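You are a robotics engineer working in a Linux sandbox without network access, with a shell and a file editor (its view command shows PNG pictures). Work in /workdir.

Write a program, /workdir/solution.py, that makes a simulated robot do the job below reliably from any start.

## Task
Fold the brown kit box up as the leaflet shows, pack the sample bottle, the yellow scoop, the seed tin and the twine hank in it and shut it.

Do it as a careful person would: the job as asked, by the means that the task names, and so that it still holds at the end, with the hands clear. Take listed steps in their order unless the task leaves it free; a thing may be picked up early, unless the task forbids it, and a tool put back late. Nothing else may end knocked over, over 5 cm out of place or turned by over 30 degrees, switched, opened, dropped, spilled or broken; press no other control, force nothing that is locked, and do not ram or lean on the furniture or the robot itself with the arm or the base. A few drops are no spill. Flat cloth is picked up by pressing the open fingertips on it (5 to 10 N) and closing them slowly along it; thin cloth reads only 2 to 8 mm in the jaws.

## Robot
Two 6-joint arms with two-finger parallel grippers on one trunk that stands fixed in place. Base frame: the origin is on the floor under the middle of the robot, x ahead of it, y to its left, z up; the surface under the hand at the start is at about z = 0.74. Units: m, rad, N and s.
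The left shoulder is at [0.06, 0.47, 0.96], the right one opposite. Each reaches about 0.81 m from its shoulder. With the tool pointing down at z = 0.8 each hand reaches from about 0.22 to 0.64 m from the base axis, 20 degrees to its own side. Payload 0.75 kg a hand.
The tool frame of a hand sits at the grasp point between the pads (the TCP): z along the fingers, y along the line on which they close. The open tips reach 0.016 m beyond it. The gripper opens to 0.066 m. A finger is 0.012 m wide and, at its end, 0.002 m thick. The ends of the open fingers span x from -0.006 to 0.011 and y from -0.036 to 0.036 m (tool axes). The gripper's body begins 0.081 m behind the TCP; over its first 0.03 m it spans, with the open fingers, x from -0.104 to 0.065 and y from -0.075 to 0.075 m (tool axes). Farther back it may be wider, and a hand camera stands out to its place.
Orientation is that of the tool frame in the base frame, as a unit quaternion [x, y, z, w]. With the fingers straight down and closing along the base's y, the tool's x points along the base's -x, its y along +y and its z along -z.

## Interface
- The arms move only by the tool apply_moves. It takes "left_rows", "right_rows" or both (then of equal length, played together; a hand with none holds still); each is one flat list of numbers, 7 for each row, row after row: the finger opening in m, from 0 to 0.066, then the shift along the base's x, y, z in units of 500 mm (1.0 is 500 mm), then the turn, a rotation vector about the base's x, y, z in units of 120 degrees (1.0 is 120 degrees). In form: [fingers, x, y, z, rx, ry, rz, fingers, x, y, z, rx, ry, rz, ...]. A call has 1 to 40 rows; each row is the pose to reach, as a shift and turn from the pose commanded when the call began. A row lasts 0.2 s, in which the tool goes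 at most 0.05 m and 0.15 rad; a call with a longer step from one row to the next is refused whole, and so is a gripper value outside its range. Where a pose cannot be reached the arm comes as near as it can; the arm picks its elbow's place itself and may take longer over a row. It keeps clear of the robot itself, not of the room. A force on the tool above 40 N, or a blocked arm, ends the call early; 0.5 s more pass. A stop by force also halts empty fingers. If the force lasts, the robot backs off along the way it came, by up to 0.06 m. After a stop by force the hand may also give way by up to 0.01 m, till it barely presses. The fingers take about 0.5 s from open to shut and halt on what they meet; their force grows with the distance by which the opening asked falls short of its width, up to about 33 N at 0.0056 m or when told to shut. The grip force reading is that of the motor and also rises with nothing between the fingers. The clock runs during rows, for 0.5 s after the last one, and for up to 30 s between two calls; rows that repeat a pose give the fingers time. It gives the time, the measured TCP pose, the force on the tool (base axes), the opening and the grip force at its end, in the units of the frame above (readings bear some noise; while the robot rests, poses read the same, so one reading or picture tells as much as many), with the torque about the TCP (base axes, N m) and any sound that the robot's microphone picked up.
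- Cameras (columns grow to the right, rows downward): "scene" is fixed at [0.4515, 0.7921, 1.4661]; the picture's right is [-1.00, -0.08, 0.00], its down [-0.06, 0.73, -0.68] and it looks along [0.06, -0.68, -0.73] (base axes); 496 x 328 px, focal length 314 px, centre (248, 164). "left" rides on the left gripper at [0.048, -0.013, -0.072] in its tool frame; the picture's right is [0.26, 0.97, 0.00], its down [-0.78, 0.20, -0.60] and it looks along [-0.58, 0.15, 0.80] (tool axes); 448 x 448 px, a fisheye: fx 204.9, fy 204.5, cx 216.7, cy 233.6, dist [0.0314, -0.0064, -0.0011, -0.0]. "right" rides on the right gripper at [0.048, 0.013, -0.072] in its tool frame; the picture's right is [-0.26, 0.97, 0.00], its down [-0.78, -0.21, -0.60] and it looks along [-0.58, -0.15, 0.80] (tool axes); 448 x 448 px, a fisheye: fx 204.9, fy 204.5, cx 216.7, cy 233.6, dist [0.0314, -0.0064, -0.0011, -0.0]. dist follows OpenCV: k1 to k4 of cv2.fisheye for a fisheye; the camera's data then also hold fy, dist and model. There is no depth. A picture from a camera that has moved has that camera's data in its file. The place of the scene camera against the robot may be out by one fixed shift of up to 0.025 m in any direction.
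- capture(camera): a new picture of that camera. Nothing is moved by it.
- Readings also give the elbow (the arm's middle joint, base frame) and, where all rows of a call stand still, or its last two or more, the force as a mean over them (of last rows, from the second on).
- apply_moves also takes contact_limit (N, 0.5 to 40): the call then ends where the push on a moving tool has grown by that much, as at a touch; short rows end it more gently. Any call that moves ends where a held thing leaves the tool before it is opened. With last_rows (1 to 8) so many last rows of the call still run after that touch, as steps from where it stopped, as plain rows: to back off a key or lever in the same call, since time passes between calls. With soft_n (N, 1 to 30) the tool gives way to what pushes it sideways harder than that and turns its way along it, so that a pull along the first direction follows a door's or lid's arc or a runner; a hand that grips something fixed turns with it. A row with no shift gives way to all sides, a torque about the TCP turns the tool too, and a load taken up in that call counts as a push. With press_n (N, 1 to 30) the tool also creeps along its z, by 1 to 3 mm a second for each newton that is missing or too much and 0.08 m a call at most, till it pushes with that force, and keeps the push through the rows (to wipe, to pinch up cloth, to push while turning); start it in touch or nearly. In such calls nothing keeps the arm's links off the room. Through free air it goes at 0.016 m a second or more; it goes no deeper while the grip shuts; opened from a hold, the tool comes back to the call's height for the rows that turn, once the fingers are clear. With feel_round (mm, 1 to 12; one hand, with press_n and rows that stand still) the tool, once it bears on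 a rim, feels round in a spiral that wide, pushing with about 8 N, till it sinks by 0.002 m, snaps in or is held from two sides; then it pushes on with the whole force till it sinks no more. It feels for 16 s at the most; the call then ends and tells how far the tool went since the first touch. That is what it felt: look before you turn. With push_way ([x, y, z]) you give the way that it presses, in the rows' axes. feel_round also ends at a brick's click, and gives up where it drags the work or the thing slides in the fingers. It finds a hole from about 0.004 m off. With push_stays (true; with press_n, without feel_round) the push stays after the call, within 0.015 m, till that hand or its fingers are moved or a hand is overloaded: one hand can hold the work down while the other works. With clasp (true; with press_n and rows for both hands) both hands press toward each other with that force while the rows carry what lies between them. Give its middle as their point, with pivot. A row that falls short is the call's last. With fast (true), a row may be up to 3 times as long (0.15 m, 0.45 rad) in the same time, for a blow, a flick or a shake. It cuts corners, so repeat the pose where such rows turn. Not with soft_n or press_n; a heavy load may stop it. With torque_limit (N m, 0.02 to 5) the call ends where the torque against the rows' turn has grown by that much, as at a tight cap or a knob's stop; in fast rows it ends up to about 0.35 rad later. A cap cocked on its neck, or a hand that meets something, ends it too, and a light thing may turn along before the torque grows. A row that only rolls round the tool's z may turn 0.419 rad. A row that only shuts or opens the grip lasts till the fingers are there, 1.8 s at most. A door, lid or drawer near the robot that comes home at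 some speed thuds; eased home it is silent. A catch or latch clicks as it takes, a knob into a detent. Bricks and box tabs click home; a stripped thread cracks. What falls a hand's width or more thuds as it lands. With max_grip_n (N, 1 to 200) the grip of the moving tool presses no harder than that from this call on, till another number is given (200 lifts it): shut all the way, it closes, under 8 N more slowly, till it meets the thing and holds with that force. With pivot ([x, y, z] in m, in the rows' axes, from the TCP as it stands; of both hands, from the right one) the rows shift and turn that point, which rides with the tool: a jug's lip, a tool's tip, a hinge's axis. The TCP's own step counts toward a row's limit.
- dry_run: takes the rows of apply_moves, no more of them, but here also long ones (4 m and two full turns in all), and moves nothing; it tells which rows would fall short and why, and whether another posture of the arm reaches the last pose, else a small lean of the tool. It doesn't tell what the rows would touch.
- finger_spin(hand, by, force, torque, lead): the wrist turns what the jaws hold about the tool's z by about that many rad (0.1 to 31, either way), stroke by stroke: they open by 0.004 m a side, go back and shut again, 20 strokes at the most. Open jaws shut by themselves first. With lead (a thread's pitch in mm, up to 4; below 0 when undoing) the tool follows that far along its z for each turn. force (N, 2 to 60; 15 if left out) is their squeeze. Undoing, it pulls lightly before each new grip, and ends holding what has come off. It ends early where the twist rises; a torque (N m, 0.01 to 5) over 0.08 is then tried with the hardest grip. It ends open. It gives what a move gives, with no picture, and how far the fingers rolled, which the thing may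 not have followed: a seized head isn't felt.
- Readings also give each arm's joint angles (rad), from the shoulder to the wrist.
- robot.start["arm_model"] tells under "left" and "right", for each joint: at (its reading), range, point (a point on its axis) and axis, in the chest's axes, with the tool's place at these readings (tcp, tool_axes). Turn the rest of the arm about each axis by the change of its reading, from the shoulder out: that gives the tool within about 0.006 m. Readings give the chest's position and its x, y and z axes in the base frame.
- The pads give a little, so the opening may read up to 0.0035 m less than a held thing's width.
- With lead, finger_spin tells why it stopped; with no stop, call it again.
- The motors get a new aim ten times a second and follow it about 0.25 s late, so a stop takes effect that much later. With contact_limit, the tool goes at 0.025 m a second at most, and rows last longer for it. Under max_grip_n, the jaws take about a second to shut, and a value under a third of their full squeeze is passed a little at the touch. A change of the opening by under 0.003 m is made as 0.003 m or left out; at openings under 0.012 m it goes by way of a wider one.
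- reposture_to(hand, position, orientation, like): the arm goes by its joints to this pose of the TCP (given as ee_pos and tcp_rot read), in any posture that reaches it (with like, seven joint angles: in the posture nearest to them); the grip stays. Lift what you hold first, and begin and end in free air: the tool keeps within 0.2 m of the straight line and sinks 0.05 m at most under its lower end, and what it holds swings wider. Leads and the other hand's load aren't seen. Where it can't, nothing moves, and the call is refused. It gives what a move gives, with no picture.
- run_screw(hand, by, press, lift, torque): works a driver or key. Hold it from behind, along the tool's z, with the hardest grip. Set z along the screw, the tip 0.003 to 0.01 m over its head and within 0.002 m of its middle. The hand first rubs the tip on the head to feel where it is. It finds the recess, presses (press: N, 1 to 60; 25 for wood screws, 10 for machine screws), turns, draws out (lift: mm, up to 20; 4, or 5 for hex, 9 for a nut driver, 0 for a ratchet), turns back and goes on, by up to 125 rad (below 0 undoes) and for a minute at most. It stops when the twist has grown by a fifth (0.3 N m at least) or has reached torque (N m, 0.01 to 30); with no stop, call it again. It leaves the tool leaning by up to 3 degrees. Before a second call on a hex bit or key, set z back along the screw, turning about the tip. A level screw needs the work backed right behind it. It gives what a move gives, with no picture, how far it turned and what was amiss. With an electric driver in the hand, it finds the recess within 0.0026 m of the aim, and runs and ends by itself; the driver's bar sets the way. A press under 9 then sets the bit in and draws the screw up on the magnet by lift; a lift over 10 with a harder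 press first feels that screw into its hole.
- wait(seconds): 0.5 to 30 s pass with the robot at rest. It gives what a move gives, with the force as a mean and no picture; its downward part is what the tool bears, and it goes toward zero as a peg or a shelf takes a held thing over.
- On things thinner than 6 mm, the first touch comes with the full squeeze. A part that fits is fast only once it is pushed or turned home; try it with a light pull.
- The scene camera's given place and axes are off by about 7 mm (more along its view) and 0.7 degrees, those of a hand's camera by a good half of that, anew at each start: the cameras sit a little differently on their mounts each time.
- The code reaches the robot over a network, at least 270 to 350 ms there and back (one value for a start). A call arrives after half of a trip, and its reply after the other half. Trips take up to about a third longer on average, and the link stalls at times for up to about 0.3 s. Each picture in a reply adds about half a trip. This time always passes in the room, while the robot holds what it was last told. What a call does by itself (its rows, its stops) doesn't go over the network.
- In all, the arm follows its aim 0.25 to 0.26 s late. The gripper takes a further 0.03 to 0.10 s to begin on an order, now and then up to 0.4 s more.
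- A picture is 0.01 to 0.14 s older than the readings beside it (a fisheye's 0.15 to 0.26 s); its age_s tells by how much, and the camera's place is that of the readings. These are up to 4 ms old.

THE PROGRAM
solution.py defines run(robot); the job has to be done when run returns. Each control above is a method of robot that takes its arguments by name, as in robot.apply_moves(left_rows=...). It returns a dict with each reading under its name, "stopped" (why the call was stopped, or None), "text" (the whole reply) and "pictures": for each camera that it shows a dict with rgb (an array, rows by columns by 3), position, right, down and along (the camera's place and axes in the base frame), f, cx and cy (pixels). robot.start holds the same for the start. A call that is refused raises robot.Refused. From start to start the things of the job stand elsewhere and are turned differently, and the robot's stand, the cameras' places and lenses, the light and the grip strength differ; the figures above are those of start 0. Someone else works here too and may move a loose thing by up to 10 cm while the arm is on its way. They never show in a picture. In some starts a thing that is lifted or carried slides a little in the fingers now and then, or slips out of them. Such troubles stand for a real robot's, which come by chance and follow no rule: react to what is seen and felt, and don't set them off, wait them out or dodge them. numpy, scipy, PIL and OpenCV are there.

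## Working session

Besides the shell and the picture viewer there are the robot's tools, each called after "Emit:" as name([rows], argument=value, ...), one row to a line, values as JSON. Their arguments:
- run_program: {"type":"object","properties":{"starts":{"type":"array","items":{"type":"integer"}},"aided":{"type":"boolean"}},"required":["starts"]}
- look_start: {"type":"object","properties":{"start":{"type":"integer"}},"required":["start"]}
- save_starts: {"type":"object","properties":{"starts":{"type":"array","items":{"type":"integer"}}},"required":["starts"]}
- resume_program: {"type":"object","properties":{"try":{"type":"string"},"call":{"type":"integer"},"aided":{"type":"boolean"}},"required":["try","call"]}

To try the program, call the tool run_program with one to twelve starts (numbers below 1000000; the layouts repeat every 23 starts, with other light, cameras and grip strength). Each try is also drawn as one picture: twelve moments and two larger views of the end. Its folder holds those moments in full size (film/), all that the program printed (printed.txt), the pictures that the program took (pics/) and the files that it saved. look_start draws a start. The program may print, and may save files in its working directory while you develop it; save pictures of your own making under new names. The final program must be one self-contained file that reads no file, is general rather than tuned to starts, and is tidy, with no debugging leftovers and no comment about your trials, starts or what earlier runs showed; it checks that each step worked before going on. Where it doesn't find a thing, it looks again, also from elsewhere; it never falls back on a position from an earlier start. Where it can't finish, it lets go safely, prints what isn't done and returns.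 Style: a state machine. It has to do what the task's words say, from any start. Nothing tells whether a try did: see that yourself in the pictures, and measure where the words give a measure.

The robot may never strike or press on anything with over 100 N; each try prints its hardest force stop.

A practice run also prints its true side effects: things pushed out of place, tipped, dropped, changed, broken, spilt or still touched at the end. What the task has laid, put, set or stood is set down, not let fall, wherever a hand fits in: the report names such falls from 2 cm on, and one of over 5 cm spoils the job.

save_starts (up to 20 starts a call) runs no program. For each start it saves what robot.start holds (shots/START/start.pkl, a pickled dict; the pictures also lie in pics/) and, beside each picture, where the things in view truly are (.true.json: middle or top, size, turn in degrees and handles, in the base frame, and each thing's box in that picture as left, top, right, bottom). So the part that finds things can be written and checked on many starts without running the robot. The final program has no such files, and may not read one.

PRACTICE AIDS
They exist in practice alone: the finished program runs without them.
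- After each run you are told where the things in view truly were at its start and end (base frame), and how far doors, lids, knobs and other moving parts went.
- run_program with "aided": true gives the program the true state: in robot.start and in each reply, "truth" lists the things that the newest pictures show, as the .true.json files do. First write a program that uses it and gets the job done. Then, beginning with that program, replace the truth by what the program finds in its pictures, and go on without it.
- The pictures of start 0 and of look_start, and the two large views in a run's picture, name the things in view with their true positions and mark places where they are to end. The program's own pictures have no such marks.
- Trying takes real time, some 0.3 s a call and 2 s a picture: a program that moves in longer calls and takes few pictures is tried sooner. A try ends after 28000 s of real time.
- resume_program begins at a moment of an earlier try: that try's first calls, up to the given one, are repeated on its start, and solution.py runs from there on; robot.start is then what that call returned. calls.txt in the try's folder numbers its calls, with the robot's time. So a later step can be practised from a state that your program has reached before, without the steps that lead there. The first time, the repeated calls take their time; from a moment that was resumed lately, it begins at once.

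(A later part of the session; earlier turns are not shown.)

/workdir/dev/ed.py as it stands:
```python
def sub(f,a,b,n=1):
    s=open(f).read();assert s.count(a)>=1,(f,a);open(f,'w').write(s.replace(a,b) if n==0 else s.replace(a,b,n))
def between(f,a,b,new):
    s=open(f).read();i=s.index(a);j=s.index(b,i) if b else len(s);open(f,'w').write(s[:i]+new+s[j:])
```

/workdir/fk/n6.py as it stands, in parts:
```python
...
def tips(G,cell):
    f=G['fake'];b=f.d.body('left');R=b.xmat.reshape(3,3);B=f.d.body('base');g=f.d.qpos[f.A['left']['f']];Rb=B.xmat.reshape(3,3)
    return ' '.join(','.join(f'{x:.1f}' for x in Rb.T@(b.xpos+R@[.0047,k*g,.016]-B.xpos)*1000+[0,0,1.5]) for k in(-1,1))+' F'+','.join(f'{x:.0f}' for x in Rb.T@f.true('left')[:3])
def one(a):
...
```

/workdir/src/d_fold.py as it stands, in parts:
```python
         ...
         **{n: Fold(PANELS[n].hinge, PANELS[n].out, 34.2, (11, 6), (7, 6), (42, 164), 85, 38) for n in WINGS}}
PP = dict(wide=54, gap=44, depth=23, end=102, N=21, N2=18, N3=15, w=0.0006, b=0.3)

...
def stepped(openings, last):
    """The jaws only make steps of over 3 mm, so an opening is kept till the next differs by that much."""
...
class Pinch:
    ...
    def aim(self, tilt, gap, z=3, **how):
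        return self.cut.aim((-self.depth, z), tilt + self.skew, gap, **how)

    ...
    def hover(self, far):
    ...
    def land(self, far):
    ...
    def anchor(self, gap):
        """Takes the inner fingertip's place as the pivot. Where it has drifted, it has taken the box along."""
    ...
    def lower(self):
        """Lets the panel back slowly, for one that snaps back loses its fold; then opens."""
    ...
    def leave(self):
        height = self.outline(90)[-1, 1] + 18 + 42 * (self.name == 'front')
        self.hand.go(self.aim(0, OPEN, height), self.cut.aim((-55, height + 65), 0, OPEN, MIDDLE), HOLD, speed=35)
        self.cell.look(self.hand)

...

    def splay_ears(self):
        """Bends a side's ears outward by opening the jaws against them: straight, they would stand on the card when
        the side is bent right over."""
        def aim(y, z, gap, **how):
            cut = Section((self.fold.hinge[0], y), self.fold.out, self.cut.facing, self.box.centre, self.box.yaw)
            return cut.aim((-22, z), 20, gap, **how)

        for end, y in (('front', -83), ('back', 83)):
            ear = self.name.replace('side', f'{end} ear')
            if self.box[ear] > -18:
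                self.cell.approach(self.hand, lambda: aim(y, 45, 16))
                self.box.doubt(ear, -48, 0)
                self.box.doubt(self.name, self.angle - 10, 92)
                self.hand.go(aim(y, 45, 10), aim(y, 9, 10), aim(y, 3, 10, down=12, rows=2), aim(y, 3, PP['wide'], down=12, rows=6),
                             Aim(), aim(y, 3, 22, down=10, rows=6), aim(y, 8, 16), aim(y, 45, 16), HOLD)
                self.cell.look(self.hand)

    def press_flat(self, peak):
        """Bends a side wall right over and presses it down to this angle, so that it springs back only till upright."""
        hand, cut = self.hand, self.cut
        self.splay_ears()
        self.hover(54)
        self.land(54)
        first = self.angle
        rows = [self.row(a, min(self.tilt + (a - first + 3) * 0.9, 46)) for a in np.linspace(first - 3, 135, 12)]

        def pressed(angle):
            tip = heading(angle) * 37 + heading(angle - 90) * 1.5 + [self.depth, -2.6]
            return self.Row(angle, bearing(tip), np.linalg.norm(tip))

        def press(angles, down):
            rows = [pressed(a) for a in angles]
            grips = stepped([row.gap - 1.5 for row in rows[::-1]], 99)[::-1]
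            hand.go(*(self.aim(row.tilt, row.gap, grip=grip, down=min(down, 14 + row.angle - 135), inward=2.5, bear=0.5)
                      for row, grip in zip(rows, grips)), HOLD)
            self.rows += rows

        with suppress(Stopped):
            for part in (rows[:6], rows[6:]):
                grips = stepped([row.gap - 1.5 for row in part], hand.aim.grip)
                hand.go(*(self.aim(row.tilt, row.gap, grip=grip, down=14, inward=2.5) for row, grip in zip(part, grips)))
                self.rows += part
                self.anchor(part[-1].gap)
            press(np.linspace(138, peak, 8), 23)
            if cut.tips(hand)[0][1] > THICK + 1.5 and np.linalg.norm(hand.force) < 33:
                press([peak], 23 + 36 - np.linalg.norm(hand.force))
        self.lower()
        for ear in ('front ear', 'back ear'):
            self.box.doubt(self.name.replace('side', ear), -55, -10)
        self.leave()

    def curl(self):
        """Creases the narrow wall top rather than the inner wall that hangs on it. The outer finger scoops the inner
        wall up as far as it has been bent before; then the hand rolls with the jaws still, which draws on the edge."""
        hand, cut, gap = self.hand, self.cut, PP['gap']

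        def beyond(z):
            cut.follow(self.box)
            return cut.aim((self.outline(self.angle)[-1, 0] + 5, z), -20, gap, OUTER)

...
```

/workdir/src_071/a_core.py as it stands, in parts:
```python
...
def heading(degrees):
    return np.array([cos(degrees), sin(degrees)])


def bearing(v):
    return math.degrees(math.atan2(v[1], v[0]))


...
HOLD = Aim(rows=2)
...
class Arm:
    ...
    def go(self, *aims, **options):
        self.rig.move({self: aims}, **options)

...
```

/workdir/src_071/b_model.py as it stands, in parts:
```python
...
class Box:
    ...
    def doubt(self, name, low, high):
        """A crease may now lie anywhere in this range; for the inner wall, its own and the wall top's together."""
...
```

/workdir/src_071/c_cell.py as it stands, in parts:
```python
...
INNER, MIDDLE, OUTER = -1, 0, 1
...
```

```bash
cd /workdir; cat > /tmp/e.py <<'E'
import sys;sys.path.insert(0,'dev')
from ed import *
f='src/d_fold.py'
between(f,"    def splay_ears(self):","    def curl",'''    def press_flat(self, peak):
        """Bends a side wall right over and presses it down to this angle, so that it springs back only till upright.
        That takes a firm push near its edge, for its ears stand on the card and have to give way."""
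        hand, cut = self.hand, self.cut
        self.hover(55)
        self.land(55)
        first, lever = self.angle, min(PP['lever'], 0.82 * self.depth)

        def pressed(angle):
            tip = heading(angle) * lever + heading(angle - 90) * 1.5 + [self.depth, -4]
            return self.Row(angle, bearing(tip), np.linalg.norm(tip))

        def follow(rows, downs, bear):
            grips = stepped([row.gap - 1.5 for row in rows[::-1]], 99)[::-1]
            hand.go(*(self.aim(row.tilt, row.gap, grip=grip, down=down, inward=0.2 * down, bear=bear)
                      for row, grip, down in zip(rows, grips, np.linspace(*downs, len(rows)))), HOLD)
            self.rows += rows

        rows = [self.row(a, min(self.tilt + (a - first + 3) * 0.9, pressed(131).tilt)) for a in np.linspace(first - 3, 131, 12)]
        with suppress(Stopped):
            for part in (rows[:6], rows[6:]):
                follow(part, (14, 14), INNER)
                self.anchor(part[-1].gap)
            down = 24
            follow([pressed(a) for a in np.linspace(133, 146, 5)], (16, down), 0)
            for angle in (150, 154, 158, peak, peak):
                more = np.clip(PP['most'] - np.linalg.norm(hand.force), -3, 6)
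                follow([pressed(angle)] * 2, (down + more / 2, down + more), 0.8)
                down += more
        self.lower()
        for ear in ('front ear', 'back ear'):
            self.box.doubt(self.name.replace('side', ear), -55, 3)
        self.leave()

''')
sub(f,"wide=54, ","lever=40, most=36, ")
E
python /tmp/e.py; cd fk; python m1.py "study([{},dict(start=(74,84))],'right side')" 2>&1 | tail;  python m1.py "one((dict(show=1),'right side',1))" 2>&1 | cut -c1-200 | tail -16
```

```text
right side 93^165/-48/-48! 78^139/-0/-0! 93^164/-48/-48 93^165/-49/-49! 94^166/-48/-48! 94^166/-48/-48! 93^165/-48/-48! 92^163/-48/-48! F39 t24 {}
right side 93^164/-48/-48! 92^163/-48/-48! 93^164/-48/-48! 92^163/-48/-48! 94^165/-48/-48 92^163/-48/-48! 94^166/-48/-48 92^163/-48/-48! F40 t24 {'start': (74, 84)}
 # world 480,300,115 t0 rs=68 
   c2 hover l 56,0,56 122,0,56 e0 F6/5 g66.0/66/0 s68 f-0 b-0 
 # hover 480,300,115 t0 
   c4 hover l 56,-0,8 122,-0,8 e0 F6/5 g66.0/66/0 s68 f-0 b-0 
   c5 land l 56,0,2.7 122,0,1.6 e1 F22/22 g65.9/66/0 s68 f-0 b-0 base-Lf-1:19
 # land 480,300,115 t0 base-Lf-1:19
   c7 follow l 56,1,3.7 106,1,27 e1 F20/14 g55.2/56/0 s95 f-0 b-0 base-Lf-1:12 sideR-Lf1:2
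   c8 follow l 58,1,4.5 80,1,30 e1 F29/20 g34.0/35/0 s128 f-0 b-0 base-fearR:3 base-bearR:3 base-Lf-1:13 front-fearR:2 back-bearR:2 sideR-Lf1:5
  ! stopped in row 5: the force on the tool passed its limit
   c9 follow l 60,1,7 75,1,25 e0 F6/2 g23.8/24/5 s136 f-6 b-7 base-fearR:31 base-bearR:34 front-fearR:9 back-bearR:10 sideR-Lf1:10
   c10 lower l 54,1,8 120,1,5 e2 F14/-7 g66.0/66/0 s78 f-0 b-0 
   c11 leave l 12,1,129 78,1,128 e2 F8/-8 g66.0/66/0 s78 f-0 b-0 
 # leave 482,296,115 t0 rs=78 
press_flat right side psi127 r383 c1 t0+18 rs=78 
```

```bash
cd /workdir/fk; sed -i "s|+' F'+','.join(f'{x:.0f}' for x in Rb.T@f.true('left')\[:3\])|+' F'+','.join(f'{x:.0f}' for x in Rb.T@f.true('left')[:3])+' R'+','.join(f'{x:.0f}' for x in Rb.T@f.wrench('left')[:3])|" n6.py; python m1.py "one((dict(show=1,trace=[9,10,11,12]),'right side',1))" 2>&1 | sed -E 's/ (base|front|back)-[fb]earR:[0-9]+//g' | cut -c1-150 | sed -n '9,17p'; python m1.py "one((dict(show=1,trace=[9,10,11,12]),'right side',0))" 2>&1 | sed -E 's/ (base|front|back)-[fb]earR:[0-9]+//g' | cut -c1-150 | sed -n '9,36p'
```

```text
       s131 f-2 b-2 base-Lf-1:8 sideR-Lf1:8 60.6,1.4,4.5 81.2,1.4,27.8 F4,0,15 R18,10,18
       s136 f-4 b-5 base-Lf-1:15 sideR-Lf1:12 61.2,1.6,4.4 79.2,1.5,25.1 F5,0,17 R19,10,20
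       s136 f-5 b-5 base-Lf-1:18 sideR-Lf1:12 61.3,1.6,4.4 78.9,1.6,25.0 F6,1,20 R20,11,24
       s139 f-6 b-7 sideR-Lf1:21 61.6,1.6,4.6 78.0,1.6,24.0 F6,0,22 R19,10,26
       s139 f-7 b-8 base-Lf-1:3 sideR-Lf1:22 61.5,1.6,4.5 77.7,1.6,23.8 F8,2,27 R22,12,30
  ! stopped in row 5: the force on the tool passed its limit
   c9 follow l 60,1,7 75,1,25 e0 F6/2 g23.8/24/5 s136 f-6 b-7 sideR-Lf1:10
       s122 f-0 b-0 base-Lf-1:6 sideR-Lf1:4 62.8,1.5,4.5 86.9,1.5,32.6 F5,1,11 R-16,-13,3
       s115 f-0 b-0 base-Lf-1:6 sideR-Lf1:3 62.8,1.5,4.4 90.6,1.4,34.9 F4,0,11 R-10,-9,4
       s132 f-2 b-2 base-Lf-1:11 sideR-Lf1:8 57.4,2.7,4.4 79.1,3.2,29.3 F4,0,16 R11,17,19
       s137 f-4 b-5 base-Lf-1:13 sideR-Lf1:12 57.9,2.9,4.4 76.9,3.3,26.7 F4,1,18 R11,16,22
       s137 f-5 b-5 base-Lf-1:18 sideR-Lf1:14 57.9,2.9,4.4 76.7,3.3,26.6 F6,2,22 R12,17,25
       s139 f-6 b-7 sideR-Lf1:20 58.6,3.0,4.9 75.7,3.3,25.6 F5,1,23 R12,16,27
       s140 f-7 b-8 base-Lf-1:3 sideR-Lf1:22 58.3,3.0,4.6 75.4,3.3,25.2 F6,2,26 R13,18,30
       s140 f-8 b-8 base-Lf-1:4 sideR-Lf1:22 58.3,3.0,4.5 75.4,3.3,25.1 F7,1,25 R14,16,30
       s140 f-8 b-9 base-Lf-1:5 sideR-Lf1:21 58.4,3.0,4.5 75.4,3.3,25.1 F7,0,24 R13,16,30
   c9 follow l 55,2,3.4 72,2,24 e2 F36/30 g26.7/24/10 s140 f-9 b-9 base-Lf-1:5 sideR-Lf1:21
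       s141 f-10 b-10 sideR-Lf1:25 59.1,3.0,5.5 74.9,3.3,24.3 F6,3,27 R-2,-16,19
       s141 f-10 b-11 sideR-Lf1:26 59.1,3.0,5.5 74.9,3.3,24.3 F7,2,28 R-1,-16,19
       s141 f-10 b-11 sideR-Lf1:25 59.2,3.0,5.5 75.0,3.3,24.3 F7,2,27 R-1,-17,18
       s141 f-10 b-11 sideR-Lf1:25 59.2,3.0,5.5 75.0,3.3,24.3 F7,2,27 R-1,-16,18
   c10 follow l 56,2,4.4 72,1,23 e3 F24/18 g24.5/21/12 s141 f-10 b-11 sideR-Lf1:25
       s143 f-11 b-13 sideR-Lf1:30 60.1,3.0,6.8 74.6,3.2,23.5 F7,4,32 R-2,-16,23
       s143 f-12 b-13 sideR-Lf1:32 59.6,3.0,6.4 74.4,3.2,23.2 F8,4,34 R0,-14,26
       s143 f-13 b-14 sideR-Lf1:32 59.6,2.9,6.3 74.4,3.2,23.1 F8,4,34 R1,-14,25
       s143 f-13 b-15 sideR-Lf1:32 59.6,2.9,6.3 74.4,3.2,23.1 F8,4,34 R1,-13,26
   c11 follow l 56,2,5 71,1,22 e4 F29/26 g22.4/18/15 s144 f-14 b-15 sideR-Lf1:32
       s145 f-16 b-17 sideR-Lf1:36 60.2,3.0,7.3 73.8,3.1,22.0 F8,5,38 R-1,-16,30
       s147 f-18 b-20 sideR-Lf1:39 59.3,2.9,6.6 73.2,3.1,21.1 F9,5,41 R2,-13,33
       s148 f-20 b-23 sideR-Lf1:39 59.1,2.9,6.4 73.1,3.1,20.8 F9,4,40 R2,-13,32
       s148 f-23 b-27 sideR-Lf1:38 59.0,2.9,6.2 72.9,3.1,20.5 F9,4,39 R2,-13,31
   c12 follow l 55,2,4.1 68,1,18 e3 F33/32 g19.1/16/15 s152 f-39 b-54 sideR-Lf1:31
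  ! stopped in row 4: the force on the tool passed its limit
   c13 follow l 56,1,5 65,1,14 e0 F12/2 g12.8/13/4 s160 f-87 b-87 sideR-Lf1:10
   c14 lower l 53,1,6 119,1,3.1 e3 F8/-8 g66.0/66/0 s94 f-49 b-49 
   c15 leave l 12,1,127 78,1,126 e2 F8/-8 g66.0/66/0 s93 f-48 b-48 
 # leave 480,248,72 t0 rs=93 rfe=-48 rbe=-48 
```

```bash
cd /workdir && wc -l src/*.py && cat src/a_core.py
```

```text
   383 src/a_core.py
   433 src/b_model.py
   264 src/c_cell.py
   509 src/d_fold.py
   215 src/e_lid.py
   311 src/f_goods.py
   157 src/g_job.py
    96 src/z_dev.py
  2368 total
"""Folds the kit box as its leaflet shows, packs the four goods in it and shuts the lid.

The left hand folds while the right one holds the card down. Both hand cameras follow a jointed model of the box, and
every state of the job looks at its result before it hands over to the next.
Lengths are in mm and forces in N; creases, tilts and yaws are in degrees, joints in rad.
"""
import math
import re
from collections import Counter, namedtuple
from contextlib import suppress
from functools import cached_property
from itertools import product

import cv2
import numpy as np
from scipy.ndimage import gaussian_filter, map_coordinates
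from scipy.optimize import least_squares
from scipy.spatial.transform import Rotation

TABLE = 740.0
UP = np.array([0.0, 0.0, 1.0])
DOWNWARD = np.diag([-1.0, 1.0, -1.0])
TIPS = np.array([4.7, 0.0, 16.0])  # midway between the fingertips, in the tool's axes
OPEN = 66.0
FULL_GRIP = 200


class Trouble(Exception):
    """A step could not be carried through: the hands are freed, and it is taken up again."""


class Stopped(Trouble):
    """The robot ended a move early."""


class Lost(Trouble):
    """The picture does not agree with the model of the box."""


# ------------------------------------------------------------------------------------------------ geometry
def sin(degrees):
    return math.sin(math.radians(degrees))


def cos(degrees):
    return math.cos(math.radians(degrees))


def heading(degrees):
    return np.array([cos(degrees), sin(degrees)])


def bearing(v):
    return math.degrees(math.atan2(v[1], v[0]))


def wrap(degrees):
    return (degrees + 180) % 360 - 180


def spin(degrees):
    return np.exp(1j * np.radians(degrees))


def unit(v):
    return v / np.maximum(np.linalg.norm(v, axis=-1, keepdims=True), 1e-12)


def cross(a, b):
    return np.array([a[1] * b[2] - a[2] * b[1], a[2] * b[0] - a[0] * b[2], a[0] * b[1] - a[1] * b[0]])


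def about_y(a):
    c, s = math.cos(a), math.sin(a)
    return np.array([[c, 0, s], [0, 1, 0], [-s, 0, c]])


def about_z(a):
    c, s = math.cos(a), math.sin(a)
    return np.array([[c, -s, 0], [s, c, 0], [0, 0, 1]])


def turned(vector):
    return cv2.Rodrigues(np.asarray(vector, float))[0]


def turn_between(R0, R1):
    return Rotation.from_matrix(R1 @ R0.T).as_rotvec()


def tool_axes(x, z):
    return np.array([x, cross(z, x), z]).T


# ------------------------------------------------------------------------------------------------ the arms
Aim = namedtuple('Aim', 'p R grip rows load', defaults=(None, None, None, 1, None))
Aim.__doc__ = """A pose of the TCP to reach in at least so many rows, with the opening and the wrench to exert there."""
HOLD = Aim(rows=2)


def aim_at(point, R, on=TIPS, grip=None, rows=1, push=(0, 0, 0), through=None):
    """Brings the tool's point `on` to `point`; the push acts through that point, or through another of the tool."""
    lever = R @ (on if through is None else through)
    return Aim(point - R @ on, R, grip, rows, np.r_[push, cross(lever, push)])


class Arm:
    """Kinematics of one arm, and a model of its soft, sticking joints by which commands are corrected."""
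    LOW = np.array([-3.054, -1.815, 0.035, -3.054, -1.832, -3.054])
    HIGH = np.array([3.054, 1.2217, 3.106, 3.054, 2.199, 3.054])
    STIFFNESS = np.array([162, 200, 305, 67, 165, 13]) * 1e3
    PLAY = np.array([2.8, 18.6, 7, 2.7, 3.7, 3]) / 1e3
    ELBOW, FOREARM, HAND = np.array([59.6, 0, 300]), 300, 199.7

    def __init__(self, rig, name):
        self.rig, self.name = rig, name
        self.side = 1 if name == 'right' else -1
        self.shoulder = np.array([60, -470.0 * self.side, 960])
        self.error = np.zeros(6)  # what the joints truly stand at, beyond their readings
        self.shift, self.twist = np.zeros(3), np.eye(3)  # and where the hand then still lies off
        self.offset = np.zeros(6)  # what the joints miss their aim by
        self.resync(self.gap)

    def forward(self, q):
        upper = about_z(self.side * q[0]) @ about_y(q[1])
        fore = upper @ about_y(q[2])
        R = fore @ about_z(self.side * q[3]) @ about_y(q[4]) @ about_z(self.side * q[5])
        return self.shoulder + upper @ self.ELBOW + fore[:, 2] * self.FOREARM + R[:, 2] * self.HAND, R

    def inverse(self, p, R, near=None):
        wrist = p - self.HAND * R[:, 2] - self.shoulder
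        pan, r = math.atan2(wrist[1], wrist[0]), math.hypot(wrist[0], wrist[1])
        span, upper = math.hypot(r, wrist[2]), math.hypot(*self.ELBOW)
        c = (upper ** 2 + span ** 2 - self.FOREARM ** 2) / (2 * upper * span)
        if abs(c) > 1:
            return None
        lift = math.atan2(r, wrist[2]) - math.acos(c)
        pitch = math.atan2(r - upper * math.sin(lift), wrist[2] - upper * math.cos(lift))
        lift -= math.atan2(self.ELBOW[0], self.ELBOW[2])
        M = (about_z(pan) @ about_y(pitch)).T @ R
        q = np.array([self.side * pan, lift, pitch - lift, self.side * math.atan2(M[1, 2], M[0, 2]),
                      math.acos(min(1, max(-1, M[2, 2]))), self.side * math.atan2(M[2, 1], -M[2, 0])])
        if near is None:
            return q
        flipped = q * [1, 1, 1, 1, -1, 1] + [0, 0, 0, math.pi, 0, math.pi]
        return min((near + (c - near + math.pi) % math.tau - math.pi for c in (q, flipped)),
                   key=lambda c: abs(c - near).sum())

    def jacobian(self, q):
        upper = about_z(self.side * q[0]) @ about_y(q[1])
        fore = upper @ about_y(q[2])
        wrist = fore @ about_z(self.side * q[3])
        z = (wrist @ about_y(q[4]))[:, 2]
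        hand = z * self.HAND
        from_elbow = hand + fore[:, 2] * self.FOREARM
        whole = from_elbow + upper @ self.ELBOW
        axes = np.array([UP * self.side, upper[:, 1], upper[:, 1], self.side * fore[:, 2], wrist[:, 1], self.side * z])
        return np.r_[np.cross(axes, [whole, whole, from_elbow, hand, hand, hand]).T, axes.T]

    def sag(self, q):
        upper, fore = math.sin(q[1]), math.sin(q[1] + q[2])
        return -2 * self.jacobian(q)[2] / self.STIFFNESS + [0, 0.017 * upper + 0.0133 * fore, 0.004 * fore, 0, 0, 0]

    def joints_for(self, aim, near=None):
        return self.inverse(aim.p - self.shift, self.twist.T @ aim.R, near)

    def margin(self, aims):
        """How far, in rad, the arm keeps from its limits and from a straight wrist or elbow along these aims."""
        q, least = None, 9
        for aim in aims:
            q = self.joints_for(aim, q)
            if q is None:
                return -9
            least = min(least, (self.HIGH - q).min(), (q - self.LOW).min(), q[4] - 0.22, q[2] - 0.76)
        return least

    def easiest(self, choices, path):
        """The choice whose path the arm can follow with the least turning."""
        def effort(choice):
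            q = self.joints_for(path(choice)[0])
            return abs(q - self.q).max() + 0.7 * abs(q[5])
        choices = [choice for choice in choices if self.margin(path(choice)) > 0.05]
        if not choices:
            raise Trouble(f'out of the {self.name} hand\'s reach')
        return min(choices, key=effort)

    def reading(self, name):
        return np.array(self.rig.reply[f'{self.name}_{name}'], float)

    @property
    def gap(self):
        return float(self.reading('gripper_width')) * 1000

    @property
    def squeeze(self):
        return float(self.reading('grasp_force'))

    def read_joints(self):
        q = self.reading('joint angles')[[0, 1, 3, 4, 5, 6]]
        return self.inverse(self.reading('ee_pos') * 1000, self.forward(q)[1], q)

    def placed(self, q):
        p, R = self.forward(q)
        return p + self.shift, self.twist @ R

    def pose(self):
        return self.placed(self.read_joints() + self.error)

    def fingertips(self):
        p, R = self.pose()
        return [p + R @ (TIPS + [0, sign * self.gap / 2, 0]) for sign in (-1, 1)]

    @property
    def force(self):
        return self.reading('contact_force')

    def correct(self, error, shift, twist):
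        """Takes a new estimate of the readings' errors; the hand stays where it is."""
        self.q = self.q + error - self.error
        self.error, self.shift, self.twist = error, shift, twist
        self.aim = Aim(*self.placed(self.q), *self.aim[2:])

    def displace(self, shift):
        """Moves the standing aim to where a hand that is held fast really is."""
        self.aim = self.aim._replace(p=self.aim.p + shift)
        self.q = self.solve([self.aim])[0]

    def resync(self, grip):
        """Works out the standing command after a stop, which leaves the hand barely pressing."""
        q = self.read_joints()
        self.command = self.forward(q - self.sag(q))
        self.q, self.aim = q + self.error, Aim(*self.pose(), grip, 1, np.zeros(6))
        self.sliding, self.unsure = np.zeros(6), True

    def steps(self, aims, speed, turn):
        """Cuts a path into one aim for each row."""
        last, rows = self.aim, []
        for aim in aims:
            p, R = last.p if aim.p is None else aim.p, last.R if aim.R is None else aim.R
            grip = last.grip if aim.grip is None else min(max(aim.grip, 0), OPEN)
            load = aim.load if aim.load is not None else last.load * (aim.p is None)
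            swing = turn_between(last.R, R)
            count = math.ceil(max(np.linalg.norm(p - last.p) / speed, np.linalg.norm(swing) / turn, aim.rows) - 1e-6)
            for f in np.arange(1, count + 1) / count:
                rows.append(Aim(last.p + (p - last.p) * f, turned(swing * f) @ last.R,
                                last.grip + (grip - last.grip) * f, 1, last.load + (load - last.load) * f))
            last = rows[-1]
        return rows

    def solve(self, steps):
        q, path = self.q, []
        for step in steps:
            q = self.joints_for(step, q)
            if q is None or (q > self.HIGH).any() or (q < self.LOW).any() or abs(q[4]) < 0.18:
                raise Trouble(f'out of the {self.name} hand\'s reach')
            path.append(q)
        return path

    def commands(self, steps, path):
        """The poses to command so that the joints, with their sag, friction and load, come to rest on the path."""
        out = []
        for step, q in zip(steps, path):
            if np.linalg.norm(step.load[:3]) > 1:
                self.sliding = np.clip((q - self.q) / PP['w'] + [0, PP['b'] * (step.load[2] < -12), 0, 0, 0, 0], -1, 1)
            else:
                self.sliding = np.clip(self.sliding + (q - self.q) / 0.002, -1, 1)
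            self.q, self.aim = q, step
            lead = self.PLAY * self.sliding + self.jacobian(q).T @ step.load / self.STIFFNESS
            out.append((*self.forward(q - self.error - self.offset - self.sag(q) + lead), step.grip))
        return out

    def go(self, *aims, **options):
        self.rig.move({self: aims}, **options)

    def reposture(self, aim):
        """Goes to a pose by the joints, after which the standing command is known exactly."""
        q = self.joints_for(aim)
        if q is None:
            raise Trouble(f'out of the {self.name} hand\'s reach')
        p, R = self.forward(q - self.error - self.sag(q))
        self.rig.call('reposture_to', hand=self.name, position=(p / 1000).tolist(),
                      orientation=Rotation.from_matrix(R).as_quat().tolist(), like=np.insert(q, 2, 0).tolist())
        self.command, self.q, self.aim = (p, R), q, Aim(aim.p, aim.R, self.aim.grip, 1, np.zeros(6))
        self.sliding, self.offset, self.unsure = np.zeros(6), np.zeros(6), False

    def travel(self, aim, height):
        """Rises to the height at least, swings over by the joints and comes down on the aim."""
        start, end = (Aim(np.r_[a.p[:2], max(height, a.p[2])], a.R, grip) for a, grip in ((self.aim, None), (aim, aim.grip)))
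        q0, q1 = self.joints_for(start, self.q), self.joints_for(end)
        if q0 is None or q1 is None:
            raise Trouble(f'out of the {self.name} hand\'s reach')
        way = [start]
        if self.unsure:
            self.go(start, speed=45)
            self.reposture(end)
            way, start, q0 = [], end, q1
        for f in np.linspace(0, 1, int(abs(q1 - q0).max() / 0.3) + 2)[1:]:
            p, R = self.placed(q0 + (q1 - q0) * f)
            way.append(Aim(np.r_[p[:2], start.p[2] + (end.p[2] - start.p[2]) * f], R, aim.grip))
        self.go(*way, Aim(aim.p, aim.R, aim.grip), HOLD, speed=45, turn=0.14)
        self.offset += 0.35 * (self.read_joints() + self.error - self.q) - 0.15 * self.offset


class Rig:
    """The robot: plays paths on one arm or both, and keeps the last reply."""

    def __init__(self, robot):
        self.robot, self.reply = robot, robot.start
        self.left, self.right = Arm(self, 'left'), Arm(self, 'right')
        self.pin = None  # the aim with which the right hand holds the card down
        self.clicks = 0

    def call(self, tool, **arguments):
        try:
            self.reply = getattr(self.robot, tool)(**arguments)
        except self.robot.Refused as refusal:
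            for arm in (self.left, self.right):
                arm.resync(arm.aim.grip)
            raise Trouble(f'refused: {refusal}') from None
        self.clicks += sum(line.count('click') for line in self.reply['text'].splitlines() if 'heard' in line)

    @staticmethod
    def within_limits(starts, commands):
        """Adds rows wherever one of the arms would have to take too long a step."""
        rows = {arm: [] for arm in commands}
        for ends in zip(*commands.values()):
            moves = [(a[0], a[1], b[0] - a[0], turn_between(a[1], b[1]), b[2]) for a, b in zip(starts, ends)]
            count = math.ceil(max(max(np.linalg.norm(m[2]) / 48, np.linalg.norm(m[3]) / 0.145, 1) for m in moves))
            for arm, (p, R, shift, swing, grip) in zip(rows, moves):
                rows[arm] += [(p + shift * f, turned(swing * f) @ R, grip) for f in np.arange(1, count + 1) / count]
            starts = ends
        return rows

    def send(self, rows, options):
        """Plays as many of the rows as one call takes, and tells how many those were."""
        count = min(40, len(next(iter(rows.values()))))
        flat = {}
        for arm, own in rows.items():
            p0, R0 = arm.command
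            flat[arm] = np.array([np.r_[grip / 1000, (p - p0) / 500, turn_between(R0, R) / math.radians(120)]
                                  for p, R, grip in own[:count]])
            count = min([count, *np.flatnonzero(np.linalg.norm(flat[arm][:, 4:], axis=1) > 1.24)])
            flat[arm][:, 0] = flat[arm][:, 0].clip(0, OPEN / 1000)
        self.call('apply_moves', **{f'{arm.name}_rows': flat[arm][:count].ravel().tolist() for arm in rows}, **options)
        for arm, own in rows.items():
            arm.command = own[count - 1][:2]
        return count

    def move(self, paths, speed=24, turn=0.11, grip_n=None):
        """Plays a path of aims on each arm given; speed and turn are the most for one row."""
        steps = {arm: arm.steps(aims, speed, turn) for arm, aims in paths.items()}
        longest = max(map(len, steps.values()))
        steps = {arm: own + own[-1:] * (longest - len(own)) for arm, own in steps.items()}
        joints = {arm: arm.solve(own) for arm, own in steps.items()}
        rows = {arm: arm.commands(own, joints[arm]) for arm, own in steps.items()}
        options = {} if grip_n is None else {'max_grip_n': float(grip_n)}
        while len(next(iter(rows.values()))):
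            rows = self.within_limits([arm.command for arm in rows], rows)
            done = self.send(rows, options)
            if self.reply['stopped']:
                row = re.search(r'stopped in row (\d+)', self.reply['text'])
                slipped = row and 'held thing' in self.reply['text']
                for arm, own in rows.items():
                    planned = arm.q, arm.aim
                    arm.resync(arm.gap)
                    if slipped:
                        arm.q, arm.aim = planned
                if not slipped:
                    why = str(self.reply['stopped'])
                    self.press_again(paths)
                    raise Stopped(why)
                done = max(1, min(int(row.group(1)), len(own) - 1))
            rows = {arm: own[done:] for arm, own in rows.items()}

    def press_again(self, moved):
        """A stop also takes the push off the hand that stood still."""
        pin, self.pin = self.pin, None
        for arm in (self.left, self.right):
            if arm not in moved:
                arm.resync(arm.aim.grip)
        if pin and self.right not in moved:
            self.right.go(pin._replace(rows=3), HOLD)
            self.pin = pin
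```

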